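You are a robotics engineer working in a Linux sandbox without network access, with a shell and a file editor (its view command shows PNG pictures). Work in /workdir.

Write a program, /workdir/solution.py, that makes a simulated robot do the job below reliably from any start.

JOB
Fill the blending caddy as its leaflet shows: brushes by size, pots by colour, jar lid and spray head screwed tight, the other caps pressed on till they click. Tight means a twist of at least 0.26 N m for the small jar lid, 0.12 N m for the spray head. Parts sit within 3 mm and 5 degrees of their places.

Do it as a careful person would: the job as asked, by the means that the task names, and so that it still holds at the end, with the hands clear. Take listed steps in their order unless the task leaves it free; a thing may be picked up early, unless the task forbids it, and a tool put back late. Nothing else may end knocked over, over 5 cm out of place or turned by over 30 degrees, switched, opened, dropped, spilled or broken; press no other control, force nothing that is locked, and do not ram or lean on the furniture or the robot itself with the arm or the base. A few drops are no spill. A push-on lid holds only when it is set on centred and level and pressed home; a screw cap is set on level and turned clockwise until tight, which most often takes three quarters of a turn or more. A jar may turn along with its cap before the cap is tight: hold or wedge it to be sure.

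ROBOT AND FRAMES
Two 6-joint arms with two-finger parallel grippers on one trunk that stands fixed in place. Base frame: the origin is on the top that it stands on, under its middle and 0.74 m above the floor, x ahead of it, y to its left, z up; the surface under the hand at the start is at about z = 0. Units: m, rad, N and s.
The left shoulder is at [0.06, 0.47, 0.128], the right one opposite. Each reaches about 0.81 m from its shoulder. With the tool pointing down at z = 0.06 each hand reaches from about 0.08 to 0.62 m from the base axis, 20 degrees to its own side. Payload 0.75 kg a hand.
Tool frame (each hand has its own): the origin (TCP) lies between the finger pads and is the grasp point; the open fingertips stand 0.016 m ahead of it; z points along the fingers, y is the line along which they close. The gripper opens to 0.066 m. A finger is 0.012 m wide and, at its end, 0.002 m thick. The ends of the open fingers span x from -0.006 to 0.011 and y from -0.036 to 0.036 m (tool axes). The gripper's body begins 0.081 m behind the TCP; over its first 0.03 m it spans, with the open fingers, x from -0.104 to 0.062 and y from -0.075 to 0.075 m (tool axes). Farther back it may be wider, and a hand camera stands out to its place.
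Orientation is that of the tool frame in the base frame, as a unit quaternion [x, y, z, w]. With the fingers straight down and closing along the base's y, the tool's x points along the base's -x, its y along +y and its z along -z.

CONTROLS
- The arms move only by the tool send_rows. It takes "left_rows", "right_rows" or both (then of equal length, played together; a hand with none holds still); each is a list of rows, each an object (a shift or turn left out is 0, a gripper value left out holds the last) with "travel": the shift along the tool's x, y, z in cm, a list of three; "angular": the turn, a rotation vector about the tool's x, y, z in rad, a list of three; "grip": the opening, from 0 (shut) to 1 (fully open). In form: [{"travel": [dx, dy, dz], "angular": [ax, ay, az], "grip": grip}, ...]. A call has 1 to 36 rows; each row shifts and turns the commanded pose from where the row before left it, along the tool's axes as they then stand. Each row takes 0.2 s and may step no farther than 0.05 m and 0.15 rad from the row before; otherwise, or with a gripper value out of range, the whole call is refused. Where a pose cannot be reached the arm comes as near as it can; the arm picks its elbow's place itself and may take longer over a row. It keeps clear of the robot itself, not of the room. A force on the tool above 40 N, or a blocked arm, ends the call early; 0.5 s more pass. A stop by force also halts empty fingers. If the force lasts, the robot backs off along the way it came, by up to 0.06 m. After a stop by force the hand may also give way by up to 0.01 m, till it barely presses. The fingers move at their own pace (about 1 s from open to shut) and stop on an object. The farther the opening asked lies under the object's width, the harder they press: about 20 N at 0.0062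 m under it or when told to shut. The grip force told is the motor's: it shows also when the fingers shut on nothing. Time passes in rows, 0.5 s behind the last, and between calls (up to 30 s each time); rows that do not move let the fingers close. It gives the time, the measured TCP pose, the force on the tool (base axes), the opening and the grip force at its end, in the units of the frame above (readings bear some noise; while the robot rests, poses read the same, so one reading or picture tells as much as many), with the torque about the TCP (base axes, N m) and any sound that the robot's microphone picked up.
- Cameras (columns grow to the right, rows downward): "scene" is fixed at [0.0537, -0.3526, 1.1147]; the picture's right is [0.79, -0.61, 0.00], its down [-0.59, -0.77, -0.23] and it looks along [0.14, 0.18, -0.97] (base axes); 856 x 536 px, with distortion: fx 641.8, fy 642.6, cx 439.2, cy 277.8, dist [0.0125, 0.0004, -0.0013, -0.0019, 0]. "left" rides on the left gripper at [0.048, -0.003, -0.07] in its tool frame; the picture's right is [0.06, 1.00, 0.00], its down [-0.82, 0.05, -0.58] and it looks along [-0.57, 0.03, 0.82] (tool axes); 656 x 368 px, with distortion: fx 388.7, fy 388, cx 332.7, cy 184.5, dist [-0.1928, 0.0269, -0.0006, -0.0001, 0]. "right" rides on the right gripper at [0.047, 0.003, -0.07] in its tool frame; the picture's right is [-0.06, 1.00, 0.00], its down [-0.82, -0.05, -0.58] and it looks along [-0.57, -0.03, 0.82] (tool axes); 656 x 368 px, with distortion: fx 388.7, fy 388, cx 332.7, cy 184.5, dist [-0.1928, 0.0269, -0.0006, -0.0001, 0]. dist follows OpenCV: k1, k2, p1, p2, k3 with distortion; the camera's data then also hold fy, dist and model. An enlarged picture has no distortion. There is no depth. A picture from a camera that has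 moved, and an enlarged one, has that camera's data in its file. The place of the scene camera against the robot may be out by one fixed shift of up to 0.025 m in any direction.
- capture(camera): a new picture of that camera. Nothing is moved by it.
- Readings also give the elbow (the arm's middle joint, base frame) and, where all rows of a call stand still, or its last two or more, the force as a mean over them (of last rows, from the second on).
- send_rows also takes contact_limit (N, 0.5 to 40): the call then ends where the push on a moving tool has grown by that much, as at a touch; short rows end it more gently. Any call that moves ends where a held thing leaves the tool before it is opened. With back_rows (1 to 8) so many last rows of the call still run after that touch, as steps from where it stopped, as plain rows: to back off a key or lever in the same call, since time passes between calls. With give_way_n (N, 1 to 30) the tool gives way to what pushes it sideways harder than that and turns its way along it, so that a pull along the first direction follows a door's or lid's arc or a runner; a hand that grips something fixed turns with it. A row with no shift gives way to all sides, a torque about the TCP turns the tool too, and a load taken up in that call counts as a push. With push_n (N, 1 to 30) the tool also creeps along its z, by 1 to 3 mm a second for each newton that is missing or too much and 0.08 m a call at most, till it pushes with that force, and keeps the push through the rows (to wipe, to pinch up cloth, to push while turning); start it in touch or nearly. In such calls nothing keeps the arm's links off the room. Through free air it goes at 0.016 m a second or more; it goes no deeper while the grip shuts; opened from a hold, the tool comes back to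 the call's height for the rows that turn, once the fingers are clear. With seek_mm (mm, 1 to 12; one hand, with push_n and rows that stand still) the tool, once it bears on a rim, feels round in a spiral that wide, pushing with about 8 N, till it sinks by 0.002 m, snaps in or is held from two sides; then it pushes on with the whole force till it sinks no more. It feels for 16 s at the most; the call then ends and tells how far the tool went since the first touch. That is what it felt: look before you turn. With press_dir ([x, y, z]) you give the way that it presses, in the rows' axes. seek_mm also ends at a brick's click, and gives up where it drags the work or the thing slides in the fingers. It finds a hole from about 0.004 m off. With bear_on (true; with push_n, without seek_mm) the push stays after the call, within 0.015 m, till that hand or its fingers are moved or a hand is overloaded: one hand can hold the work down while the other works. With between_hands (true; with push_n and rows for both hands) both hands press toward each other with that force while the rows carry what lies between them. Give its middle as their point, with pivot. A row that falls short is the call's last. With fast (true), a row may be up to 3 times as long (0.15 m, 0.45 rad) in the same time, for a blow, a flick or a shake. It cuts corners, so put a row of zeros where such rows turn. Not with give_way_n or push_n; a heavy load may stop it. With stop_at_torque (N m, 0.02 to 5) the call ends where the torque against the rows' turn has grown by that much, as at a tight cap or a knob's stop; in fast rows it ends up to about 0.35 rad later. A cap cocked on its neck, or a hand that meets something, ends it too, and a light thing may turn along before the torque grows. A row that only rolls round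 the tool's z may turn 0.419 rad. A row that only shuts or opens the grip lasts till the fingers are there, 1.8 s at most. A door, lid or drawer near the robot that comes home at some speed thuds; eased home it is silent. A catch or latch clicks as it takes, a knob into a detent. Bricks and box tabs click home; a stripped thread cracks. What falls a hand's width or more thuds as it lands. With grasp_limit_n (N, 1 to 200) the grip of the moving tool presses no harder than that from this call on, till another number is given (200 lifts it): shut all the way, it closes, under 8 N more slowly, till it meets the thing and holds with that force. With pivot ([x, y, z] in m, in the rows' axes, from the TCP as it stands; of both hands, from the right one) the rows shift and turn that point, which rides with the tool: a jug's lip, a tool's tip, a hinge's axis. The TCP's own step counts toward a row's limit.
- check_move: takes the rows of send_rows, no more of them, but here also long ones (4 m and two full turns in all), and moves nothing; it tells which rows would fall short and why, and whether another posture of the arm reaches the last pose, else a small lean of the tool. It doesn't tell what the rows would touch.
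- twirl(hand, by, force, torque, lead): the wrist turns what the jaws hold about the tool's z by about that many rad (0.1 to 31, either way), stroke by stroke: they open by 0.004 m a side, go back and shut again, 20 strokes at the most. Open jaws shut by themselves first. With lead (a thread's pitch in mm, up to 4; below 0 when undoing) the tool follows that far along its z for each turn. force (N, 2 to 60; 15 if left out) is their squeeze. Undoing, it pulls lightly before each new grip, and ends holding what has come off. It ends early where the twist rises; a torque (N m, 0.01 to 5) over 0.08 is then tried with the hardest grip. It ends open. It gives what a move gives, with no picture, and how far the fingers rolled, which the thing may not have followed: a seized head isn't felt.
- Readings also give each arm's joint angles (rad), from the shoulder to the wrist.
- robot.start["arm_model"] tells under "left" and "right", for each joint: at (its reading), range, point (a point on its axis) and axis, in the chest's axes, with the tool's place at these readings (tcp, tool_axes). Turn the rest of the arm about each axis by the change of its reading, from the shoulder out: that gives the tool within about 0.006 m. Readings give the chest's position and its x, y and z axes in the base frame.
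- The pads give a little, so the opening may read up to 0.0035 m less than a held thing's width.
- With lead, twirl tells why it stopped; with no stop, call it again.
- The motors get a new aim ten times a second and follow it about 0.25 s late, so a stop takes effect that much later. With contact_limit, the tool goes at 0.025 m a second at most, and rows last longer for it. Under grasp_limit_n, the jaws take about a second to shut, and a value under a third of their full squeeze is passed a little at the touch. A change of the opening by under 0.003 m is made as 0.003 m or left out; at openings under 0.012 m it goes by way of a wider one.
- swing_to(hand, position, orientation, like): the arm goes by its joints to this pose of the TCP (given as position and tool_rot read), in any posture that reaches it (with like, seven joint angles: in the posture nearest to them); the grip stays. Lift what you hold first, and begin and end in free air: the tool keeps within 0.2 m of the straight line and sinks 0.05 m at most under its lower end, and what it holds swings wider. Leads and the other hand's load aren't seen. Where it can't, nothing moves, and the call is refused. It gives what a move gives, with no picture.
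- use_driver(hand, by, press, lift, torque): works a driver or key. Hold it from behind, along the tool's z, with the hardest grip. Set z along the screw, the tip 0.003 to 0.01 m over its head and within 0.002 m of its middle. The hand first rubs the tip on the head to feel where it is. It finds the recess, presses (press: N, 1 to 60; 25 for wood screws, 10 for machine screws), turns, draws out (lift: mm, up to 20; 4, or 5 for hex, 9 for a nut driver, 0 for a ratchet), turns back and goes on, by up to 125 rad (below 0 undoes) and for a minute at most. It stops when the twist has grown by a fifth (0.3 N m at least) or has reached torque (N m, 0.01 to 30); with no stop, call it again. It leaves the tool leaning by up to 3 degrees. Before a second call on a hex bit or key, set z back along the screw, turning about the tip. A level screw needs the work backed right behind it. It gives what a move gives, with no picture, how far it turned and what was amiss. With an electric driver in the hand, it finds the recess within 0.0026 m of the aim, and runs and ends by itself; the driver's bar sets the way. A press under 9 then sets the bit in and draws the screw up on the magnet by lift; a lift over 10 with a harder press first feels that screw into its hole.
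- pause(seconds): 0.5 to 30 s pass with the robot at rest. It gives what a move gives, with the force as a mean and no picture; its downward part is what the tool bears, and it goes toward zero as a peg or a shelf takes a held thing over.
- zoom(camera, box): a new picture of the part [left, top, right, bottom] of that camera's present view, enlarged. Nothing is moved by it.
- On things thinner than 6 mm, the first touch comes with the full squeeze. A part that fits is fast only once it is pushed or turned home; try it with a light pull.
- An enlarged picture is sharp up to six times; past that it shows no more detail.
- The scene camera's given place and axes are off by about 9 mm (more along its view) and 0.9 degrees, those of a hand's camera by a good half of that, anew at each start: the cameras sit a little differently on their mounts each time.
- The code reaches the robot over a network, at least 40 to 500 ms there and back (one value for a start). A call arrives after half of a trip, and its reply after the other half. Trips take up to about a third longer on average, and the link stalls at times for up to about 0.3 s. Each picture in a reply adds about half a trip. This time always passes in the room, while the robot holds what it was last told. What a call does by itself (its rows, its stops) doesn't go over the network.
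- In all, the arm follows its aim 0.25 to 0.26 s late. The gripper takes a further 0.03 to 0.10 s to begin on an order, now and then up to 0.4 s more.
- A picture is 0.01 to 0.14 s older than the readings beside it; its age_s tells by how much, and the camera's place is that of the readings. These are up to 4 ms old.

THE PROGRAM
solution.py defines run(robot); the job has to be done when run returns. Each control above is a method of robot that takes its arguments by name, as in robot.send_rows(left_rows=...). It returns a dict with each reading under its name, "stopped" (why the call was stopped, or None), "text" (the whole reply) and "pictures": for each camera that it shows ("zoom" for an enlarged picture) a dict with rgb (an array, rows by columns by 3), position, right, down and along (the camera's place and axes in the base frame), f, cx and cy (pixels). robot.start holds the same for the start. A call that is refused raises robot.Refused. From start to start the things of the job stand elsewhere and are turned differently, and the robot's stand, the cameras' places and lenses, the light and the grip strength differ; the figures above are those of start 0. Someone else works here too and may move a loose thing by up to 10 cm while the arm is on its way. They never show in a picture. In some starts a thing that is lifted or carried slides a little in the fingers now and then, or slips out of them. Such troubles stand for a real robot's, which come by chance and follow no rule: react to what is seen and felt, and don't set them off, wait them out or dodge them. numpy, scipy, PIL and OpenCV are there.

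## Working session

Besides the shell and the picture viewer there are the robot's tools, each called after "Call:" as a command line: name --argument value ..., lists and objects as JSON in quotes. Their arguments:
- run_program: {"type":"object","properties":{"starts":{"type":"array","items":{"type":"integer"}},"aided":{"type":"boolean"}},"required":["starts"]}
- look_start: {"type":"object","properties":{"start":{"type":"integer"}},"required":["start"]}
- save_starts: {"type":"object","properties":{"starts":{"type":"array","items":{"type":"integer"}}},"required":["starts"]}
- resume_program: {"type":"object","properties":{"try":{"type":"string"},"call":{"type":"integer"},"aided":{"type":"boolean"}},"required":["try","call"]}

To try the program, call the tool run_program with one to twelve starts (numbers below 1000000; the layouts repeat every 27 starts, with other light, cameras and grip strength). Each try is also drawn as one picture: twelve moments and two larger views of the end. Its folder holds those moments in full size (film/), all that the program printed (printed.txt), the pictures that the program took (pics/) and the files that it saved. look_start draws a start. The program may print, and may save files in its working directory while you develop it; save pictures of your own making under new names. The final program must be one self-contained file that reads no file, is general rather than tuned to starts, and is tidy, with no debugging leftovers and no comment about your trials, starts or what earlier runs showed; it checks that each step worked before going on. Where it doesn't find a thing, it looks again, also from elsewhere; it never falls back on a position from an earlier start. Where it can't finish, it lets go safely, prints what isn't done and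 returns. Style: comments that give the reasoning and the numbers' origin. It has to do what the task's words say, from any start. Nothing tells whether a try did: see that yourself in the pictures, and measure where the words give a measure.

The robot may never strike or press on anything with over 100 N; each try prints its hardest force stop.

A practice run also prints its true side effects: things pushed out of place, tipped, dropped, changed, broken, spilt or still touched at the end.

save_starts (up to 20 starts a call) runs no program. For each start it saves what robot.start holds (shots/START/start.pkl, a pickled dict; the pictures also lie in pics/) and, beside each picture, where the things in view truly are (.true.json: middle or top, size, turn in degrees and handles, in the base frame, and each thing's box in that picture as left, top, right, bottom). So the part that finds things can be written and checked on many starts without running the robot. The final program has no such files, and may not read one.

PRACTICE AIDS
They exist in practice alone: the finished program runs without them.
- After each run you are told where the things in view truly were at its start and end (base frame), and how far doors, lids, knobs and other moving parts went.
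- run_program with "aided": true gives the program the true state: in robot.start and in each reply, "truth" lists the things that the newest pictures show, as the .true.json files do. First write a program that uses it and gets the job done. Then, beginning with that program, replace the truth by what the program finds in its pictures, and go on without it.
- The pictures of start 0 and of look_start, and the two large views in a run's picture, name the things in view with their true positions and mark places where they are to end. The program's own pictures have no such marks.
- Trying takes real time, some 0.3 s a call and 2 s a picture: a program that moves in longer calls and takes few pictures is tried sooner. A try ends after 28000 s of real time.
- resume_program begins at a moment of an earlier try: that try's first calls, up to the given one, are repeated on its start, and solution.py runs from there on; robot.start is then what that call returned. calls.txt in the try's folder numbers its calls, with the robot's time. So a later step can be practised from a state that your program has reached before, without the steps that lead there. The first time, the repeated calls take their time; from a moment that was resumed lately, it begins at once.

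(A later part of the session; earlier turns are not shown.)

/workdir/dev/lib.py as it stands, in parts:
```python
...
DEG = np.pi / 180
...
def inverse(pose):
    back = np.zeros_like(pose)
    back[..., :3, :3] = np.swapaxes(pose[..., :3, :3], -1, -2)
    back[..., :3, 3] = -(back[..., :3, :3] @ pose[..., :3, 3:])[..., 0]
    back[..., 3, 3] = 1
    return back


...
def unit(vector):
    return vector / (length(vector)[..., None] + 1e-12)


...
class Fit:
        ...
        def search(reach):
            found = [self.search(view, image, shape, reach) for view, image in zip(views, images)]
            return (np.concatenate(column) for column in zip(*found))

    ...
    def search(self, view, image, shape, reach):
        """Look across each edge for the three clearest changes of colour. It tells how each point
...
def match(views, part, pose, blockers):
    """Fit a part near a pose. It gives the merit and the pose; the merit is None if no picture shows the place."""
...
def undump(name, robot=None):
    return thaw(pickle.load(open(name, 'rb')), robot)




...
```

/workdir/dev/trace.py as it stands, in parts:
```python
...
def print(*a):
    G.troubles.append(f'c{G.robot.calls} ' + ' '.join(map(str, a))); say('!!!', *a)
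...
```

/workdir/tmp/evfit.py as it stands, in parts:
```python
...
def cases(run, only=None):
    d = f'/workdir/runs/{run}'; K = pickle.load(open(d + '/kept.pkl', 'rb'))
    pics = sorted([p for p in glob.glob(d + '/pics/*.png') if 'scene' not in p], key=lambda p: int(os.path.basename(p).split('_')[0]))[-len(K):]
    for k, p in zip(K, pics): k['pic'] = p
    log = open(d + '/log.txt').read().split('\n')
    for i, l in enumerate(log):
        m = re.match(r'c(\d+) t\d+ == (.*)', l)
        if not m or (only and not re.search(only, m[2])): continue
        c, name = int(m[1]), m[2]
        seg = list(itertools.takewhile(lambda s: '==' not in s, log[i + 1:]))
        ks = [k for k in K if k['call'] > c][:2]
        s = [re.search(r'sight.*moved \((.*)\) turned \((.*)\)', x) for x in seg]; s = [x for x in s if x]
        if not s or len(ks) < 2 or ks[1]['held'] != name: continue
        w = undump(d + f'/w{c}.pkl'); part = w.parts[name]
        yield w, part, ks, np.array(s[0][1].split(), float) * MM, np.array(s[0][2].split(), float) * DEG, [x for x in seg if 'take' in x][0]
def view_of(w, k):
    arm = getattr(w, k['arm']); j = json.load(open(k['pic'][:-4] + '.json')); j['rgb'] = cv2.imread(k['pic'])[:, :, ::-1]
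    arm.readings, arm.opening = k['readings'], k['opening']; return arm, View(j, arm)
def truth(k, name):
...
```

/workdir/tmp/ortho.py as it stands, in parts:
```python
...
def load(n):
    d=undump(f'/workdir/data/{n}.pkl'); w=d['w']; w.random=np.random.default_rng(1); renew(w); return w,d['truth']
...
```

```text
c799 Trouble: neither hand can get at the jar lid.
c809 Trouble: neither hand can get at the jar lid.
c820 Trouble: neither hand can get at the jar lid.
c820 Giving up: 8 attempts with the jar lid have failed.
c821 Not done: jar lid, spray head, overcap, purple pot, blue pot, teal pot, white pot, purple lid, blue lid, teal lid, white lid.

start 21: the program ran to its end; ended at 4499 s after 2688 calls; force stops 1, the hardest at 42 N; side effects: kit brush18 is still touched; picture: runs/052_start21/film.png
truly, at the start (base frame, m): blending caddy middle [0.283, -0.17, 0.045], turned -85.0 degrees; white paint pot middle [0.274, 0.032, 0.022], turned -87.0 degrees; teal paint pot middle [0.097, -0.002, 0.022], turned -152.0 degrees; blue paint pot middle [0.17, 0.043, 0.022], turned -98.0 degrees; purple paint pot middle [0.218, 0.111, 0.022], turned -111.0 degrees; small mist bottle middle [0.457, 0.25, 0.037], turned 134.0 degrees; small retarder jar middle [0.369, 0.197, 0.031], turned 179.0 degrees; rinse cup middle [0.593, 0.1, 0.033], turned 2.0 degrees; brush bridge middle [0.345, -0.355, 0.005], turned 0.0 degrees; white blending brush middle [0.341, -0.511, 0.018], turned 94.0 degrees; green blending brush middle [0.335, -0.409, 0.019], turned 94.0 degrees; blue blending brush middle [0.351, -0.618, 0.02], turned 94.0 degrees; red blending brush middle [0.344, -0.461, 0.021], turned 94.0 degrees; black blending brush middle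 [0.353, -0.565, 0.021], turned 94.0 degrees; white pot lid middle [0.294, 0.159, 0.006], turned -76.0 degrees; teal pot lid middle [0.355, 0.032, 0.006], turned -94.0 degrees
truly, at the end (base frame, m): blending caddy middle [0.281, -0.169, 0.045], turned -85.0 degrees; white paint pot middle [0.208, -0.077, 0.034], turned -155.0 degrees; teal paint pot middle [0.213, -0.142, 0.034], turned -173.0 degrees; blue paint pot middle [0.22, -0.208, 0.034], turned -31.0 degrees; purple paint pot middle [0.227, -0.274, 0.034], turned 135.0 degrees; small mist bottle middle [0.276, -0.079, 0.049], turned -112.0 degrees; small retarder jar middle [0.284, -0.169, 0.043], turned 41.0 degrees; rinse cup middle [0.292, -0.258, 0.045], turned 174.0 degrees; brush bridge middle [0.357, -0.162, 0.079], turned -85.0 degrees; white blending brush middle [0.345, -0.064, 0.116], turned 128.0 degrees; green blending brush middle [0.345, -0.467, 0.333], turned -79.0 degrees; blue blending brush middle [0.356, -0.148, 0.119], turned 96.0 degrees; red blending brush middle [0.361, -0.193, 0.122], turned 97.0 degrees; black blending brush middle [0.367, -0.253, 0.124], turned 96.0 degrees; white pot lid middle [0.208, -0.077, 0.053], turned 171.0 degrees; teal pot lid middle [0.213, -0.142, 0.053], turned -12.0 degrees
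whi 2.7/4/32 | gre 362.6/61/5 | blu 2.7/0/-0 | red 2.7/2/1 | bla 3.1/2/-0
[c2688 p303 sim 4498 real 5031 wait 4747] cpu 197 bridgex3 bridgex3 bridgex3 bridgex3 up:red up:red up:blu up:gre up:gre up:gre up:whi seek:jar lid T0.41 spray head:1+ T0.39 blue lidx2 final:black brush,blue brush,green brush up:bla up:blu up:gre up:gre up:gre green brush:6+ up:gre green brush:1+ green brush:7+
l short by 0.015 m.
c512 Trouble: the bridge does not go in.
c549 Trouble: the right arm was stopped: stopped in row 4 (right hand): the held thing left the tool; the commanded pose is now the measured one.
c743 A picture is left out: the left arm fell short by 0.020 m.
c2192 Trouble: the green brush is not where it was.
c2207 A picture is left out: the left arm fell short by 0.015 m.
c2272 A picture is left out: the right arm fell short by 0.015 m.
c2281 Trouble: the left arm cannot go straight there.
c2399 Trouble: the left arm cannot go straight there.
c2670 Trouble: no free way for the right arm.
c2672 Trouble: the green brush cannot be put down as it is held.
c2674 Trouble: the green brush cannot be put down as it is held.
c2676 Trouble: the green brush cannot be put down as it is held.
c2678 Trouble: the green brush cannot be put down as it is held.
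c2680 Trouble: the green brush cannot be put down as it is held.
c2682 Trouble: the green brush cannot be put down as it is held.
c2684 Trouble: the green brush cannot be put down as it is held.
c2686 Trouble: the green brush cannot be put down as it is held.
c2686 Giving up: the hands cannot be freed.
c2687 Not done: green brush.

start 22: the program ran to its end; ended at 1245 s after 667 calls; force stops 0; side effects: kit brush25 is still touched; picture: runs/052_start22/film.png
truly, at the start (base frame, m): blending caddy middle [0.295, -0.17, 0.045], turned -90.0 degrees; white paint pot middle [0.22, 0.024, 0.022], turned 86.0 degrees; teal paint pot middle [0.206, 0.113, 0.022], turned -13.0 degrees; blue paint pot middle [0.062, -0.111, 0.022], turned -15.0 degrees; purple paint pot middle [0.283, 0.079, 0.022], turned 100.0 degrees; small mist bottle middle [0.575, -0.035, 0.037], turned 126.0 degrees; small retarder jar middle [0.377, 0.174, 0.031], turned -64.0 degrees; rinse cup middle [0.604, -0.125, 0.033], turned -11.0 degrees; brush bridge middle [0.348, -0.355, 0.005], turned 3.0 degrees; white blending brush middle [0.317, -0.52, 0.018], turned 88.0 degrees; green blending brush middle [0.323, -0.418, 0.019], turned 88.0 degrees; blue blending brush middle [0.316, -0.627, 0.02], turned 88.0 degrees; red blending brush middle [0.325, -0.471, 0.021], turned 88.0 degrees; black blending brush middle [0.323, -0.575, 0.021], turned 88.0 degrees; white pot lid middle [0.282, 0.187, 0.006], turned -88.0 degrees; teal pot lid middle [0.464, -0.003, 0.006], turned -104.0 degrees
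truly, at the end (base frame, m): blending caddy middle [0.295, -0.17, 0.045], turned -90.0 degrees; white paint pot middle [0.22, 0.024, 0.022], turned 86.0 degrees; teal paint pot middle [0.206, 0.113, 0.022], turned -13.0 degrees; blue paint pot middle [0.062, -0.111, 0.022], turned -15.0 degrees; purple paint pot middle [0.283, 0.079, 0.022], turned 100.0 degrees; small mist bottle middle [0.128, -0.049, 0.037], turned -99.0 degrees; small retarder jar middle [0.377, 0.174, 0.031], turned -64.0 degrees; rinse cup middle [0.107, -0.23, 0.033], turned -143.0 degrees; brush bridge middle [0.369, -0.171, 0.079], turned -90.0 degrees; white blending brush middle [0.317, -0.52, 0.018], turned 85.0 degrees; green blending brush middle [0.323, -0.418, 0.019], turned 88.0 degrees; blue blending brush middle [0.347, -0.46, 0.328], turned -72.0 degrees; red blending brush middle [0.37, -0.207, 0.122], turned 87.0 degrees; black blending brush middle [0.37, -0.263, 0.124], turned 91.0 degrees; white pot lid middle [0.282, 0.187, 0.006], turned -88.0 degrees; teal pot lid middle [0.464, -0.003, 0.006], turned -104.0 degrees
white pot (-95.2 -9.5 -12.3)/0 | teal pot (-250.2 -23.3 -12.3)/0 | blue pot (-92.6 -167.8 -12.3)/0 | purple pot (-348.0 53.6 -12.3)/0 | bottle (-31.4 -169.7 -12.3)/0 | jar (-343.8 79.9 -12.4)/0 | cup (-30.5 -191.2 -12.4)/0 | whi 448.3/91/-5 | gre 308.8/91/-2 | blu 306.1/53/18 | red 3.2/2/-3 | bla 3.2/2/1 | white lid (-258.0 52.9 -47.4)/0 | teal lid (-133.6 234.4 -47.4)/0
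[c667 p112 sim 1245 real 1596 wait 1441] cpu 80 up:red up:red up:red up:red up:red up:blu up:blu
c294 Trouble: the right arm was stopped: stopped in row 5 (right hand): the held thing left the tool; the commanded pose is now the measured one.
c641 A picture is left out: the left arm fell short by 0.017 m.
c654 Trouble: no free way for the right arm.
c656 Trouble: the blue brush cannot be put down as it is held.
c658 Trouble: the blue brush cannot be put down as it is held.
c660 Trouble: the blue brush cannot be put down as it is held.
c661 Trouble: the blue brush cannot be put down as it is held.
c662 Trouble: the blue brush cannot be put down as it is held.
c663 Trouble: the blue brush cannot be put down as it is held.
c664 Trouble: the blue brush cannot be put down as it is held.
c665 Trouble: the blue brush cannot be put down as it is held.
c665 Giving up: the hands cannot be freed.
c666 Not done: blue brush, green brush, white brush, cup, jar, bottle, jar lid, spray head, overcap, purple pot, blue pot, teal pot, white pot, purple lid, blue lid, teal lid, white lid.

start 23: the program ran to its end; ended at 319 s after 145 calls; force stops 0; side effects: none; picture: runs/052_start23/film.png
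truly, at the start (base frame, m): blending caddy middle [0.295, -0.27, 0.045], turned -90.0 degrees; white paint pot middle [0.227, -0.086, 0.022], turned -96.0 degrees; teal paint pot middle [0.175, -0.014, 0.022], turned -127.0 degrees; blue paint pot middle [0.056, -0.123, 0.022], turned -136.0 degrees; purple paint pot middle [0.288, -0.005, 0.022], turned -91.0 degrees; small mist bottle middle [0.541, -0.104, 0.037], turned -96.0 degrees; small retarder jar middle [0.39, 0.087, 0.031], turned -105.0 degrees; rinse cup middle [0.552, -0.241, 0.033], turned 151.0 degrees; brush bridge middle [0.334, -0.469, 0.005], turned 0.0 degrees; white blending brush middle [0.316, -0.628, 0.018], turned 91.0 degrees; green blending brush middle [0.315, -0.525, 0.019], turned 91.0 degrees; blue blending brush middle [0.321, -0.735, 0.02], turned 91.0 degrees; red blending brush middle [0.32, -0.578, 0.021], turned 91.0 degrees; black blending brush middle [0.325, -0.682, 0.021], turned 91.0 degrees; white pot lid middle [0.304, 0.089, 0.006], turned -86.0 degrees; teal pot lid middle [0.375, -0.085, 0.006], turned -97.0 degrees
truly, at the end (base frame, m): blending caddy middle [0.295, -0.27, 0.045], turned -90.0 degrees; white paint pot middle [0.227, -0.086, 0.022], turned -96.0 degrees; teal paint pot middle [0.175, -0.014, 0.022], turned -127.0 degrees; blue paint pot middle [0.056, -0.123, 0.022], turned -136.0 degrees; purple paint pot middle [0.288, -0.005, 0.022], turned -91.0 degrees; small mist bottle middle [0.541, -0.104, 0.037], turned -96.0 degrees; small retarder jar middle [0.39, 0.087, 0.031], turned -105.0 degrees; rinse cup middle [0.552, -0.241, 0.033], turned 151.0 degrees; brush bridge middle [0.334, -0.469, 0.005], turned 0.0 degrees; white blending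 brush middle [0.316, -0.628, 0.018], turned 91.0 degrees; green blending brush middle [0.315, -0.525, 0.019], turned 91.0 degrees; blue blending brush middle [0.321, -0.735, 0.02], turned 91.0 degrees; red blending brush middle [0.32, -0.578, 0.021], turned 91.0 degrees; black blending brush middle [0.325, -0.682, 0.021], turned 91.0 degrees; white pot lid middle [0.304, 0.089, 0.006], turned -86.0 degrees; teal pot lid middle [0.375, -0.085, 0.006], turned -97.0 degrees
white pot (-84.8 -3.6 -11.9)/0 | teal pot (-222.6 -55.9 -11.9)/0 | blue pot (-179.2 -174.5 -11.9)/0 | purple pot (-364.0 57.1 -11.9)/0 | bottle (-76.9 242.4 -11.9)/0 | jar (-357.3 90.8 -12.0)/0 | cup (-119.9 253.9 -12.0)/0 | bridge (198.9 -35.3 -74.0)/0 | whi 456.0/91/1 | gre 316.6/91/1 | blu 482.2/92/1 | red 278.2/92/1 | bla 324.8/92/1 | white lid (-260.0 72.8 -47.0)/0 | teal lid (-152.3 144.4 -47.0)/0
[c145 p68 sim 319 real 455 wait 320] cpu 43 
c143 Giving up: the cup is nowhere to be seen.
c144 Not done: bridge, black brush, red brush, blue brush, green brush, white brush, cup, jar, bottle, jar lid, spray head, overcap, purple pot, blue pot, teal pot, white pot, purple lid, blue lid, teal lid, white lid.

start 24: the program ran to its end; ended at 2544 s after 1787 calls; force stops 0; side effects: none; picture: runs/052_start24/film.png
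truly, at the start (base frame, m): blending caddy middle [0.272, -0.17, 0.045], turned 93.0 degrees; white paint pot middle [0.294, 0.021, 0.022], turned -82.0 degrees; teal paint pot middle [0.089, 0.033, 0.022], turned -95.0 degrees; blue paint pot middle [0.07, -0.065, 0.022], turned 121.0 degrees; purple paint pot middle [0.185, 0.034, 0.022], turned -89.0 degrees; small mist bottle middle [0.496, 0.242, 0.037], turned 2.0 degrees; small retarder jar middle [0.435, 0.138, 0.031], turned -71.0 degrees; rinse cup middle [0.61, 0.015, 0.033], turned 90.0 degrees; brush bridge middle [0.334, -0.356, 0.005], turned 0.0 degrees; white blending brush middle [0.349, -0.52, 0.018], turned 87.0 degrees; green blending brush middle [0.357, -0.418, 0.019], turned 87.0 degrees; blue blending brush middle [0.346, -0.627, 0.02], turned 87.0 degrees; red blending brush middle [0.358, -0.471, 0.021], turned 87.0 degrees; black blending brush middle [0.355, -0.575, 0.021], turned 87.0 degrees; white pot lid middle [0.323, 0.19, 0.006], turned -65.0 degrees; teal pot lid middle [0.419, 0.003, 0.006], turned -106.0 degrees
truly, at the end (base frame, m): blending caddy middle [0.246, -0.154, 0.045], turned 85.0 degrees; white paint pot middle [0.302, -0.257, 0.034], turned 8.0 degrees; teal paint pot middle [0.308, -0.192, 0.034], turned -113.0 degrees; blue paint pot middle [0.314, -0.126, 0.034], turned 73.0 degrees; purple paint pot middle [0.319, -0.06, 0.034], turned -91.0 degrees; small mist bottle middle [0.26, -0.232, 0.048], turned 111.0 degrees; small retarder jar middle [0.247, -0.153, 0.046], turned -83.0 degrees; rinse cup middle [0.25, -0.064, 0.045], turned -2.0 degrees; brush bridge middle [0.222, -0.142, 0.093], turned 108.0 degrees; white blending brush middle [0.26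, -0.23, 0.109], turned -72.0 degrees; green blending brush middle [0.179, -0.272, 0.032], turned -27.0 degrees; blue blending brush middle [0.237, -0.147, 0.118], turned -64.0 degrees; red blending brush middle [0.224, -0.106, 0.112], turned -63.0 degrees; black blending brush middle [0.203, -0.054, 0.121], turned -102.0 degrees; white pot lid middle [0.302, -0.257, 0.053], turned 83.0 degrees; teal pot lid middle [0.308, -0.192, 0.053], turned -20.0 degrees
bottle (13.3 -22.9 -1.5)/69 | jar (1.1 -3.9 2.4)/7 | bridge (10.1 -50.2 13.4)/26 | whi 96.9/38/22 | gre 68.0/92/-23 | blu 68.9/31/30 | red 50.9/30/31 | bla 25.3/15/-8
[c1787 p213 sim 2543 real 3541 wait 3310] cpu 138 up:whi up:whi up:whi bottle:12- bottlex2 T0.37 spray head:5+ T0.53 seek:purple lid seek:blue lid seek:white lid final:black brush,blue brush,green brush,white brush up:bla up:gre up:gre up:gre green brush:12- green brushx2
c1217 Trouble: the right arm fell short by 0.018 m.
c1453 A picture is left out: the left arm fell short by 0.017 m.
c1680 Trouble: the caddy is not where it was.
c1716 Trouble: the green brush is not where it was.
c1745 Trouble: neither hand can get at the green brush.
c1755 Trouble: neither hand can get at the green brush.
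c1765 Trouble: neither hand can get at the green brush.
c1775 Trouble: neither hand can get at the green brush.
c1785 Trouble: neither hand can get at the green brush.
c1785 Giving up: 8 attempts with the green brush have failed.
c1786 Not done: green brush, white brush.

start 25: the program ran to its end; ended at 1967 s after 1388 calls; force stops 0; side effects: none; picture: runs/052_start25/film.png
truly, at the start (base frame, m): blending caddy middle [0.295, -0.12, 0.045], turned -90.0 degrees; white paint pot middle [0.14, -0.031, 0.022], turned 23.0 degrees; teal paint pot middle [0.056, 0.089, 0.022], turned 160.0 degrees; blue paint pot middle [0.141, 0.085, 0.022], turned -98.0 degrees; purple paint pot middle [0.221, 0.108, 0.022], turned 170.0 degrees; small mist bottle middle [0.559, 0.152, 0.037], turned -12.0 degrees; small retarder jar middle [0.352, 0.212, 0.031], turned -75.0 degrees; rinse cup middle [0.537, 0.28, 0.033], turned -119.0 degrees; brush bridge middle [0.345, -0.308, 0.005], turned 0.0 degrees; white blending brush middle [0.292, -0.468, 0.018], turned 83.0 degrees; green blending brush middle [0.305, -0.366, 0.019], turned 83.0 degrees; blue blending brush middle [0.282, -0.574, 0.02], turned 83.0 degrees; red blending brush middle [0.304, -0.419, 0.021], turned 83.0 degrees; black blending brush middle [0.294, -0.522, 0.021], turned 83.0 degrees; white pot lid middle [0.257, 0.183, 0.006], turned 51.0 degrees; teal pot lid middle [0.314, 0.074, 0.006], turned 161.0 degrees
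truly, at the end (base frame, m): blending caddy middle [0.295, -0.12, 0.045], turned -90.0 degrees; white paint pot middle [0.14, -0.031, 0.022], turned 23.0 degrees; teal paint pot middle [0.056, 0.089, 0.022], turned 160.0 degrees; blue paint pot middle [0.141, 0.085, 0.022], turned -98.0 degrees; purple paint pot middle [0.221, 0.108, 0.022], turned 170.0 degrees; small mist bottle middle [0.559, 0.152, 0.037], turned -12.0 degrees; small retarder jar middle [0.352, 0.212, 0.031], turned -75.0 degrees; rinse cup middle [0.537, 0.28, 0.033], turned -119.0 degrees; brush bridge middle [0.37, -0.12, 0.079], turned -90.0 degrees; white blending brush middle [0.37, -0.023, 0.116], turned 92.0 degrees; green blending brush middle [0.371, -0.064, 0.117], turned 90.0 degrees; blue blending brush middle [0.372, -0.103, 0.119], turned 90.0 degrees; red blending brush middle [0.373, -0.154, 0.122], turned 90.0 degrees; black blending brush middle [0.371, -0.207, 0.124], turned 97.0 degrees; white pot lid middle [0.257, 0.183, 0.006], turned 51.0 degrees; teal pot lid middle [0.314, 0.074, 0.006], turned 161.0 degrees
white pot (10.0 -90.0 -11.6)/0 | teal pot (-176.0 -174.0 -11.6)/0 | blue pot (-238.0 -89.0 -11.6)/0 | purple pot (-327.0 -9.0 -11.6)/0 | bottle (-182.0 261.0 -11.5)/0 | jar (-332.0 54.0 -11.6)/0 | cup (-490.0 239.0 -11.6)/0 | whi 2.0/0/2 | gre 1.4/0/-0 | blu 2.8/2/-0 | red 3.0/3/-0 | bla 3.2/2/7 | white lid (-204.0 27.0 -46.6)/0 | teal lid (-161.0 84.0 -46.6)/0
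[c1388 p179 sim 1966 real 2450 wait 2273] cpu 92 up:bla up:bla up:bla up:bla up:red up:red green brush:1+ up:gre up:gre up:gre up:gre up:whi up:whi up:whi white brushx2 up:whi up:whi up:whi up:whi up:whi white brush:1+
c97 Trouble: the overcap is not where it was.
c801 Trouble: the left arm cannot go straight there.
c876 Trouble: the left arm cannot go straight there.
c950 Trouble: the left arm cannot go straight there.
c1033 Trouble: the left arm cannot go straight there.
c1106 Trouble: the left arm cannot go straight there.
c1180 Trouble: the left arm cannot go straight there.
c1255 Trouble: the left arm cannot go straight there.
c1327 Trouble: the left arm cannot go straight there.
c1386 Giving up: 8 attempts with the white brush have failed.
c1387 Not done: white brush, cup, jar, bottle, jar lid, spray head, overcap, purple pot, blue pot, teal pot, white pot, purple lid, blue lid, teal lid, white lid.
```

```bash
cd /workdir; cat tmp/lg.sh tmp/rw.sh; grep -h "seated.*brush\|stand up\|take .*brush\|final" runs/052_start17/log.txt | cut -c1-170
```

```text
#!/bin/bash
# compact view of a log: lg.sh RUN [from-call [to-call]]
awk -v a=${2:-0} -v b=${3:-99999} '{c=substr($1,2)+0; if(c>=a&&c<=b) print}' /workdir/runs/$1/log.txt | sed 's/ t[0-9]* / /; s/   */ /g; s/the \(left\|right\) tool went.*//' | grep -v '^c[0-9]* ==' | grep -v 'insert' | awk '{printf "%s%s", ($2=="take"||$2=="!!!"?"\n":" |"), ($2=="take"||$2=="!!!"?$0:substr($0,index($0,$2)))}' | sed 's/descend touch/d/g; s/turned ([^)]*)//g; s/merit /m/g; s/in hand/ih/g; s/seat moved//g; s/side ([^)]*)//g; s/clicked before //g; s/  */ /g; s/BLOCKED/B/g'; echo
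#!/bin/bash
awk -v a=$2 -v b=$3 '{c=substr($1,2)+0; if(c>=a&&c<=b) print}' /workdir/runs/$1/raw.txt | sed 's/ t[0-9.]* / /; s/send_poses //; s/,//g' | cut -c1-${4:-150}
c145 t280  take black brush right lean -55 head 180 w 17.4 gap 7.0 at (230.2 -593.1 23.5)
c209 t359   seated black brush 300/489 merit 0.32 off (2.1 -0.8 -0.1) (-0.0 -0.6 0.4) mid (0.9 -0.7) true (1.0 -1.4) tilt 0 yaw 0
c209 t359  take red brush right lean -75 head 160 w 15.6 gap 7.0 at (211.9 -490.1 23.9)
c278 t448   seated red brush 312/496 merit 0.37 off (-1.4 -1.2 -0.0) (-1.3 1.3 1.7) mid (1.2 1.3) true (2.2 1.0) tilt 2 yaw 1
c278 t448  take blue brush right lean 65 head -30 w 13.6 gap 7.0 at (239.9 -645.1 22.0)
c346 t533   seated blue brush 246/419 merit 0.39 off (-2.3 -2.3 -0.7) (-0.7 0.5 10.0) mid (-1.4 -0.9) ASKEW true (-0.9 -0.5) tilt 0 yaw 0
c346 t533  take blue brush right lean -55 head -40 w 13.6 gap 7.0 at (377.0 -152.6 11.2)
c354 t551  stand up
c373 t587   seated blue brush 257/382 merit 0.47 off (0.3 1.8 -0.9) (0.3 -0.8 160.2) mid (0.5 0.7) ASKEW true (1.2 0.4) tilt 0 yaw -10
c373 t587  take blue brush right lean -55 head 160 w 13.6 gap 7.0 at (381.2 -155.3 11.6)
c380 t596  stand up
c398 t633   seated blue brush 221/346 merit 0.45 off (-0.2 0.9 -1.0) (-1.0 -1.4 0.7) mid (-2.9 2.7) ASKEW true (-1.8 2.5) tilt 3 yaw 10
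c398 t633  take blue brush right lean -55 head -30 w 13.6 gap 7.0 at (380.7 -154.8 11.7)
c405 t641  stand up
c424 t679   seated blue brush 263/392 merit 0.42 off (-0.4 -0.6 -1.3) (-0.1 0.5 22.9) mid (0.5 -0.1) ASKEW true (1.1 -0.6) tilt 0 yaw 9
c424 t679  take blue brush right lean -55 head -40 w 13.6 gap 7.0 at (378.6 -154.6 11.7)
c431 t688  stand up
c451 t733   seated blue brush 240/397 merit 0.41 off (0.3 -1.4 -0.5) (-0.2 0.2 -2.3) mid (0.6 -1.0) true (1.1 -0.6) tilt 0 yaw -13
c451 t733  take green brush right lean -75 head 170 w 11.8 gap 7.0 at (202.2 -437.8 21.2)
c522 t838   seated green brush 230/323 merit 0.47 off (-0.7 -1.1 -2.0) (0.1 0.3 16.1) mid (-0.1 -1.1) ASKEW true (0.1 -0.4) tilt 0 yaw 0
c522 t838  take green brush right lean -55 head -40 w 11.8 gap 7.0 at (377.2 -112.2 10.6)
c529 t846  stand up
c547 t869   seated green brush 263/375 merit 0.47 off (-1.2 -1.2 -2.2) (0.5 0.5 143.5) mid (-0.4 -0.7) ASKEW true (0.1 -0.3) tilt 0 yaw -16
c547 t869  take green brush right lean -55 head 170 w 11.8 gap 7.0 at (377.4 -111.9 10.0)
c554 t877  stand up
c575 t929   seated green brush 286/384 merit 0.48 off (1.1 -1.6 -2.6) (-0.4 -0.0 5.5) mid (1.0 -0.8) ASKEW true (1.3 0.8) tilt 0 yaw 21
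c575 t929  take green brush right lean -55 head -40 w 11.8 gap 7.0 at (376.7 -114.6 10.0)
c583 t938  stand up
c603 t977   seated green brush 266/390 merit 0.43 off (2.2 2.1 -2.9) (0.4 -0.5 2.9) mid (1.3 1.3) true (1.2 1.6) tilt 0 yaw 16
c603 t977  take white brush right lean -55 head 150 w 10.2 gap 7.0 at (220.7 -539.2 20.4)
c675 t1076   seated white brush 234/350 merit 0.47 off (-0.4 -2.0 -1.7) (-0.7 0.0 9.9) mid (-0.5 -0.7) ASKEW true (-0.1 0.5) tilt 0 yaw 0
c675 t1076  take white brush left lean -55 head -30 w 10.2 gap 7.0 at (375.6 -75.2 10.8)
c682 t1084  stand up
c700 t1118   seated white brush 279/380 merit 0.55 off (-0.8 0.7 -2.3) (1.4 1.3 3.5) mid (1.7 -1.7) ASKEW true (2.0 -0.4) tilt 2 yaw -10
c700 t1118  take white brush left lean -55 head -100 w 10.2 gap 7.0 at (378.1 -74.4 10.4)
c708 t1135  stand up
c727 t1163   seated white brush 262/346 merit 0.58 off (-0.7 -1.7 -2.0) (-0.4 1.1 150.7) mid (-0.8 -0.1) ASKEW true (0.1 0.7) tilt 1 yaw -12
c727 t1163  take white brush right lean -55 head 180 w 10.2 gap 7.0 at (375.7 -74.2 10.3)
c734 t1172  stand up
c754 t1212   seated white brush 243/359 merit 0.48 off (0.2 0.6 -2.5) (0.3 0.4 2.0) mid (0.9 -0.0) true (1.2 0.7) tilt 1 yaw 19
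c1453 t2107 == final look
c1466 t2141   seated black brush 411/660 merit 0.38 off (1.0 1.7 -2.3) (-0.7 -0.8 -0.4) mid (-0.5 3.0) ASKEW true (0.4 1.3) tilt 2 yaw 0
c1466 t2141   seated red brush 522/754 merit 0.44 off (-2.1 -2.3 -1.4) (-2.9 1.7 -6.0) mid (1.4 3.1) ASKEW true (2.4 2.9) tilt 3 yaw 1
c1466 t2141   seated blue brush 532/738 merit 0.53 off (0.8 -1.6 -1.7) (-1.8 -1.9 -22.6) mid (-2.0 2.4) ASKEW true (-1.6 2.5) tilt 3 yaw -14
c1466 t2141   seated green brush 594/750 merit 0.53 off (1.4 1.0 -2.5) (1.0 -1.9 3.9) mid (-2.0 -0.9) ASKEW true (-1.7 -0.2) tilt 2 yaw 16
c1466 t2141   seated white brush 427/540 merit 0.60 off (-0.7 -1.0 -2.8) (-0.4 0.4 3.6) mid (-0.0 -0.2) true (1.3 0.9) tilt 0 yaw 19
c1466 t2141  take black brush right lean -55 head 60 w 17.4 gap 7.0 at (384.2 -260.7 9.8)
c1474 t2162  stand up
c1492 t2192   seated black brush 270/524 merit 0.28 off (0.2 2.4 0.7) (0.3 -0.8 0.8) mid (-1.4 1.7) true (-0.7 1.4) tilt 1 yaw 1
c1492 t2192  take red brush right lean -65 head -10 w 15.6 gap 7.0 at (378.4 -201.7 10.7)
c1499 t2200  stand up
c1517 t2227   seated red brush 289/470 merit 0.40 off (-1.1 -1.3 -0.7) (-1.4 1.2 7.1) mid (1.1 1.4) ASKEW true (1.3 1.0) tilt 1 yaw 8
c1517 t2227  take red brush right lean -55 head -10 w 15.6 gap 7.0 at (379.3 -202.5 11.4)
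c1525 t2243  stand up
c1543 t2271   seated red brush 256/434 merit 0.37 off (0.4 -2.0 -0.9) (-0.8 -0.5 2.8) mid (-0.6 -0.4) true (0.1 -0.9) tilt 1 yaw 0
c1543 t2271  take blue brush right lean -65 head 10 w 13.6 gap 7.0 at (377.7 -155.6 10.4)
c1551 t2288  stand up
c1571 t2337   seated blue brush 231/392 merit 0.38 off (-1.4 -0.6 -1.3) (-1.2 0.8 -2.9) mid (0.1 1.5) true (1.1 2.4) tilt 1 yaw 8
c1571 t2337  take green brush right lean -55 head -0 w 11.8 gap 7.0 at (379.0 -114.2 9.7)
c1580 t2347  stand up
c1602 t2394   seated green brush 187/371 merit 0.29 off (-1.7 4.4 -1.1) (0.5 0.9 4.2) mid (-0.1 3.7) ASKEW true (1.1 4.5) tilt 3 yaw 11
c1602 t2394 == final look
c1616 t2439   seated black brush 488/786 merit 0.31 off (-0.3 0.3 -0.7) (-2.2 0.2 2.0) mid (-0.1 4.5) ASKEW true (0.1 2.6) tilt 2 yaw 1
c1616 t2439   seated red brush 373/683 merit 0.30 off (0.9 2.1 -0.2) (-1.3 -0.6 0.4) mid (-0.3 4.5) ASKEW true (0.1 3.1) tilt 3 yaw 0
c1616 t2439   seated blue brush 415/673 merit 0.42 off (-1.2 -0.1 -1.6) (-1.7 1.1 0.9) mid (0.7 3.1) ASKEW true (1.1 2.4) tilt 2 yaw 8
c1616 t2439   seated green brush 478/688 merit 0.40 off (0.5 -2.3 -2.4) (-3.3 0.1 6.9) mid (0.3 3.8) ASKEW true (1.1 4.5) tilt 3 yaw 11
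c1616 t2439   seated white brush 370/504 merit 0.49 off (-0.3 -0.4 -2.2) (-2.2 0.5 11.0) mid (0.1 3.6) ASKEW true (0.1 3.6) tilt 2 yaw 18
c1616 t2439  take black brush right lean -55 head -0 w 17.4 gap 7.0 at (382.1 -259.5 11.5)
c1624 t2455  stand up
c1641 t2480   seated black brush 303/527 merit 0.30 off (2.7 3.7 -0.2) (0.8 -1.5 -2.3) mid (-0.2 2.1) true (0.3 1.3) tilt 2 yaw -2
c1641 t2480  take red brush right lean -55 head -10 w 15.6 gap 7.0 at (382.4 -204.6 12.0)
c1648 t2492  stand up
c1665 t2519   seated red brush 294/464 merit 0.36 off (-0.3 -0.8 -0.4) (0.3 0.3 0.7) mid (0.2 -1.3) true (0.1 -1.9) tilt 0 yaw -1
c1665 t2519  take white brush left lean -55 head -100 w 10.2 gap 7.0 at (376.4 -74.6 9.9)
c1673 t2537  stand up
c1691 t2563   seated white brush 184/326 merit 0.34 off (0.4 -1.7 -2.6) (-0.3 -0.8 39.6) mid (-1.0 -1.7) ASKEW true (-1.0 -2.3) tilt 3 yaw 9
c1691 t2563  take white brush right lean -55 head -30 w 10.2 gap 7.0 at (375.8 -75.7 9.5)
c1700 t2586  stand up
c1721 t2628   seated white brush 251/350 merit 0.45 off (-0.7 2.0 -2.3) (1.8 -1.0 -10.9) mid (-2.7 -1.2) ASKEW true (-1.9 -1.2) tilt 2 yaw -30
c1721 t2628  take white brush left lean -55 head -90 w 10.2 gap 7.0 at (379.4 -75.1 10.7)
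c1730 t2648  stand up
c1749 t2676   seated white brush 221/327 merit 0.47 off (0.4 0.8 -2.6) (0.2 0.3 -5.4) mid (1.0 0.5) ASKEW true (0.8 1.3) tilt 0 yaw -19
```

```bash
cd /workdir/tmp; cat > br2.py <<'EOF'
import sys; sys.argv[0] = 'x'
from evfit import *
rows = []
for run in sys.argv[1:]:
    d = f'/workdir/runs/{run}'; K = pickle.load(open(d + '/kept.pkl', 'rb')); log = open(d + '/log.txt').read().split('\n'); done = set()
    ws = sorted(glob.glob(d + '/w*.pkl'), key=lambda f: int(f.split('/w')[-1][:-4]))
    if not ws: continue
    w = undump(ws[0]); lean = h = None
    for l in log:
        m = re.search(r'take \w+ brush \w+ lean (\S+)', l)
        if m: lean = float(m[1])
        m = re.search(r'descend touch 77 -> (\S+)', l)
        if m: h = float(m[1])
        m = re.match(r'c(\d+) .*seated (\w+ brush) .* off \((.*?)\) \((.*?)\) mid \((.*?)\) .*true \((.*?)\) tilt (\d+)', l)
        if not m or m[2] in done: continue
        done.add(m[2]); k = [k for k in K if k['held'] == m[2] and k['call'] < int(m[1])][-1]; arm = getattr(w, k['arm']); arm.readings = k['readings']
        tool = inverse(k['caddy']) @ arm.tool; f = unit(tool[:2, 2]); B = np.array([f, [-f[1], f[0]]])
        tip, mid, true = (np.array(m[i].split(), float)[:2] for i in (3, 5, 6))
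        rows.append(np.r_[lean, h, B @ tip, B @ mid, B @ true, B @ (mid - tip) / 110 / DEG, int(m[7]), 'bwrg'.index(m[2][0]) + (m[2][:3] == 'blu') * 4, f[1], arm.name == 'left'])
r = np.array(rows); np.set_printoptions(precision=1, suppress=True, linewidth=150)
print('lean h tip mid true leanfs tilt kind fy left')
for lean in sorted(set(r[:, 0])):
    s = r[r[:, 0] == lean]; print(lean, len(s), s.mean(0)[1:11], '\n      sd', s.std(0)[1:11])
for kind in range(5):
    s = r[r[:, 11] == kind]; print('kind', kind, len(s), s.mean(0)[1:11])
print(r[r[:, 10] >= 2]); print('upright', r[r[:, 10] < 2].mean(0), r[r[:, 10] < 2].std(0))
EOF
OMP_NUM_THREADS=1 python3 br2.py $(cd ../runs; ls -d 052*)
```

```text
lean h tip mid true leanfs tilt kind fy left
-75.0 24 [-1.5 -0.8 -0.3 -0.1 -0.2 -0.2 -0.8  0.4  0.1  0.4] 
      sd [1.1 1.3 1.5 1.  0.9 1.2 1.1 0.5 0.7 0.7]
-65.0 9 [-1.5 -0.5 -0.2  0.6 -0.4  0.7 -0.6  0.6 -0.1  0.8] 
      sd [1.  1.3 1.3 1.6 0.5 1.5 0.7 0.6 0.6 0.9]
-55.0 16 [ 3.7 -0.9 -0.7 -0.4 -0.5 -0.2 -1.   0.3  0.1  0.7] 
      sd [18.6  1.3  0.9  1.4  1.1  1.3  1.2  0.6  0.8  0.9]
65.0 4 [-2.7 -3.  -0.  -0.7  0.  -0.1  0.1  1.2  0.   1. ] 
      sd [0.5 0.9 0.7 1.6 0.4 1.3 0.3 0.4 0.3 1.2]
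kind 0 11 [-0.8 -0.4 -1.1 -0.  -0.7 -0.7 -1.1  0.2  0.2  0.8]
kind 1 10 [-1.3 -0.9 -0.2 -0.3 -0.4  0.3 -0.8  0.3 -0.1  0.4]
kind 2 11 [-2.3 -1.2  0.2 -0.1  0.1  0.1 -0.5  0.6 -0.1  0.7]
kind 3 10 [ 6.  -1.1 -0.2  0.1 -0.1  0.2 -0.6  0.6  0.   0.5]
kind 4 11 [-1.3 -1.3 -0.7 -0.3 -0.5 -0.1 -0.6  0.5  0.1  0.5]
[[-75.   -2.1   0.3  -0.    1.4   0.2   2.7  -0.8   0.6   0.2   2.    3.    1.    0. ]
 [-65.   -1.5  -1.4  -1.3   1.9  -0.9   2.9  -1.1   1.7   0.2   2.    3.    1.    0. ]
 [-75.   -3.8  -1.6   0.9   1.6  -0.7   1.7  -1.7   1.7  -0.8   2.    2.    0.9   0. ]
 [-55.   -4.3  -2.   -0.5  -0.8  -1.8  -0.2  -1.5   0.6  -0.7   2.    0.    1.    0. ]
 [-55.    1.2  -1.6  -3.3  -3.2   0.4  -3.6  -0.4  -0.8   1.9   2.    0.    1.    0. ]
 [-55.    0.4   1.9  -0.8   1.5  -2.7   1.   -3.   -0.2  -1.    2.    0.    1.    0. ]
 [ 65.   -2.6  -1.5   0.5   2.   -0.3   2.2   0.2   1.8  -0.4   3.    4.    0.9   0. ]
 [-55.   -1.6  -0.1   0.   -0.6  -2.4  -0.5  -2.9  -0.3  -1.2   2.    1.    0.8   0. ]
 [-75.   -2.2   1.2   5.3   1.7  -0.    1.3  -1.3   0.3  -2.8   2.    2.    0.9   0. ]
 [-55.   -3.2  -0.9  -0.7   1.6   1.7   1.5   1.4   1.3   1.2   2.    2.    0.9   0. ]
 [-65.   -1.4   1.4  -1.9   2.4  -1.3   1.6  -1.5   0.5   0.3   2.    0.    0.9   0. ]
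 [-65.   -1.5   0.4   0.8   3.4  -0.5   2.7  -1.3   1.6  -0.7   2.    1.    0.9   0. ]]
upright [-57.9   0.5  -1.1  -0.5  -0.5  -0.2  -0.4  -0.6   0.4   0.1   0.1   2.1   0.9   0. ] [35.6 11.9  1.4  1.   0.9  0.8  0.9  1.   0.4  0.4  0.4  1.4  0.1  0. ]
```

```bash
cd /workdir; tmp/lg.sh 052_start21 60 640 | cut -c1-900; grep -h "fell short" -B1 runs/052_start{16,18,19,24}/log.txt | cut -c1-150
```

```text
c62 !!! A picture is left out: the right arm cannot reach there. |prepared [] -0.6725000000000028
c90 take overcap right lean -80 head -90 w 21.5 gap 7.0 at (491.0 -171.6 10.3) |sight 90/107 m0.65 moved (0.1 0.1 1.7) |held w 19.0 off (0.8 -0.0 -0.3) ease 0.6 |ih 66/69 slip (-0.0 -0.7 -0.2) (-0.5 0.2 -0.2) w 19.0 |d 4 -> 0.6 
c113 take bridge right lean -15 head -90 w 34.0 gap 7.0 at (349.1 -348.6 0.1) |sight 146/168 m0.59 moved (-0.1 0.0 0.1) 
c121 !!! Trouble: the right arm was stopped: stopped in row 1 (right hand): the force on the tool passed its limit at 42 N (the readings are from after the stop); the commanded pose is now the measured one. |fit caddy 1962/2112 (-0.0 -0.0 -0.0) (-0.0)
c134 take bridge right lean -15 head -90 w 34.0 gap 7.0 at (349.0 -348.6 0.1) |sight 102/167 m0.45 moved (3.8 -8.6 1.3) |held w 33.0 off (-0.6 -0.0 0.0) ease 1.0 |ih 50/95 slip (0.0 0.3 -0.1) (0.4 0.3 0.9) w 33.0 |caddy 55/57 (-0.1 0.0 0.2) |d 16 -> -9.0 AIR |ih 38/93 slip (0.1 -0.6 -0.1) (0.8 -0.2 -2.6) w 33.0 |caddy 56/58 (0.2 0.1 0.0) |d 16 -> -9.0 AIR |ih 37/93 slip (0.1 -0.0 -0.2) (-0.1 0.0 -0.1) w 33.0 |caddy 55/57 (0.0 0.1 0.1) |d 16 -> -9.0 AIR
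c208 !!! Trouble: the bridge does not go in. |ih 29/93 slip (0.0 0.1 0.0) (0.4 0.0 -0.1) w 33.0 |d 4 -> 2.0 |fit caddy 1983/2136 (-0.1 -0.1 -0.3) (-0.2)
c234 take bridge right lean -15 head -90 w 34.0 gap 7.0 at (352.8 -357.2 1.4) |sight 105/169 m0.42 moved (-1.4 0.8 -0.3) |held w 33.0 off (-0.4 -0.0 -0.1) ease 1.0 |ih 47/96 slip (-0.0 0.2 0.0) (-0.7 0.3 0.3) w 33.0 |caddy 56/58 (0.1 -0.0 0.3) |d 16 -> -9.0 AIR |ih 40/89 slip (0.1 -0.5 -0.1) (3.0 -0.2 -1.4) w 33.0 |caddy 55/57 (-0.1 0.1 0.1) |d 16 -> -9.0 AIR |ih 28/89 slip (-0.1 0.0 0.2) (-0.4 -0.2 -0.2) w 33.0 |caddy 56/58 (0.2 0.2 0.0) |d 16 -> -9.0 AIR
c308 !!! Trouble: the bridge does not go in. |ih 33/89 slip (0.2 -0.1 -0.4) (0.5 0.1 -0.5) w 33.0 |d 4 -> 2.2 |fit caddy 1841/2002 (-0.0 -0.2 -0.3) (-0.2)
c333 take bridge right lean -15 head -90 w 34.0 gap 7.0 at (351.4 -356.4 1.0) |sight 102/169 m0.42 moved (-1.2 0.2 -0.1) |held w 33.0 off (0.6 -0.0 -0.1) ease 1.0 |ih 53/92 slip (-0.0 0.1 0.0) (0.3 0.3 0.3) w 33.0 |caddy 55/57 (-0.1 -0.1 0.2) |d 16 -> -9.0 AIR |ih 42/89 slip (0.1 -0.4 -0.2) (1.2 -0.2 -1.7) w 33.0 |caddy 55/57 (0.2 0.3 0.2) |d 16 -> -9.0 AIR |ih 38/89 slip (-0.4 -0.4 1.6) (-0.4 0.4 0.3) w 33.0 |caddy 54/56 (0.1 -0.1 0.1) |d 16 -> -9.0 AIR
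c409 !!! Trouble: the bridge does not go in. |ih 33/88 slip (0.0 -0.1 -0.0) (0.2 0.1 -0.6) w 33.0 |d 4 -> 1.9 
c426 !!! A picture is left out: the left arm fell short by 0.015 m. |fit caddy 1484/1614 (0.1 -0.1 -0.2) (-0.2)
c436 take bridge right lean -15 head -90 w 34.0 gap 7.0 at (350.2 -356.2 0.9) |sight 100/170 m0.41 moved (-0.8 0.9 0.0) |held w 33.0 off (-1.1 -0.0 -0.7) ease 1.0 |ih 51/96 slip (-0.0 0.2 -0.0) (0.3 0.3 0.5) w 33.0 |caddy 55/57 (-0.0 0.1 0.2) |d 16 -> -9.0 AIR |ih 37/92 slip (0.1 -0.5 -0.2) (1.1 -0.2 -2.1) w 33.0 |caddy 56/58 (-0.1 0.5 0.0) |d 16 -> -9.0 AIR |ih 39/92 slip (-0.4 -0.5 1.6) (-0.1 0.6 0.1) w 33.0 |caddy 55/57 (-0.1 0.1 -0.0) |d 16 -> -9.0 AIR
c512 !!! Trouble: the bridge does not go in. |ih 37/92 slip (0.0 0.1 -0.2) (0.2 -0.1 1.0) w 33.0 |d 4 -> 1.3 |fit caddy 1960/2126 (0.1 -0.0 -0.3) (-0.2)
c541 take bridge right lean -15 head -90 w 34.0 gap 7.0 at (349.4 -355.3 1.0) |sight 102/170 m0.43 moved (-1.4 0.7 0.4) |held w 33.0 off (-0.7 -0.0 -0.4) ease 1.0
c549 !!! Trouble: the right arm was stopped: stopped in row 4 (right hand): the held thing left the tool; the commanded pose is now the measured one. |fit caddy 1977/2144 (0.0 0.1 0.0) (0.0) |search bridge |found {'bridge': '(-31.4 -3.0 -0.2)'}
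c578 take bridge right lean 0 head 90 w 34.0 gap 7.0 at (318.5 -356.1 -0.2) |sight 161/179 m0.73 moved (-0.3 -0.3 0.4) |held w 33.3 off (0.1 0.0 -0.5) ease 1.0 |ih 127/140 slip (-0.0 -0.1 -0.3) (-0.0 0.2 -0.3) w 33.3 |caddy 76/77 (-0.0 -0.2 -0.0) |d 16 -> 0.0 |seated bridge 158/173 m0.70 off (0.4 -0.2 0.2) (-0.1 0.2 0.0) mid (0.4 -0.2)
c607 take black brush right lean -75 head 150 w 17.4 gap 7.0 at (247.3 -567.3 26.4) |sight 98/104 m0.74 moved (-1.4 -0.7 -0.9) |held w 17.3 off (-0.6 0.0 -1.1) ease 1.0 |ih 71/88 slip (-0.0 -0.3 -0.0) (-0.4 0.3 -0.4) w 17.3 |caddy 0/0 (0.0 0.0 0.0)
c871 t1394   descend touch 1 -> 4.2 side (1.2 0.2)
c924 t1480 !!! Trouble: the left arm fell short by 0.017 m.
--
c1050 t1712  take spray head right lean -20 head -15 w 27.4 gap 7.0 at (442.7 -14.4 55.4)
c1052 t1724 !!! Trouble: the right arm fell short by 0.016 m.
--
c1438 t2202  take purple lid right lean -30 head -45 w 43.0 gap 7.0 at (387.0 138.9 1.1)
c1441 t2216 !!! Trouble: the right arm fell short by 0.017 m.
--
c1465 t2268   held w 42.0 off (1.2 0.0 -1.1) ease 0.2
c1466 t2269 !!! Trouble: the right arm fell short by 0.018 m.
--
c1145 t1756   sight 67/67 merit 0.78 moved (0.3 -0.1 -0.0) turned (-0.0 0.0 -0.0)
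c1146 t1758 !!! Trouble: the right arm fell short by 0.017 m.
--
c1373 t2029  take teal lid right lean -10 head -150 w 43.0 gap 7.0 at (333.1 -27.6 0.6)
c1374 t2034 !!! Trouble: the right arm fell short by 0.016 m.
--
c1762 t2718 search blue brush
c1791 t2783 !!! A picture is left out: the left arm fell short by 0.021 m.
--
c1216 t1656  take teal pot right lean 0 head 135 w 38.0 gap 7.0 at (89.8 34.2 0.8)
c1217 t1662 !!! Trouble: the right arm fell short by 0.018 m.
--
c1449 t1980 == final look
c1453 t1993 !!! A picture is left out: the left arm fell short by 0.017 m.
```

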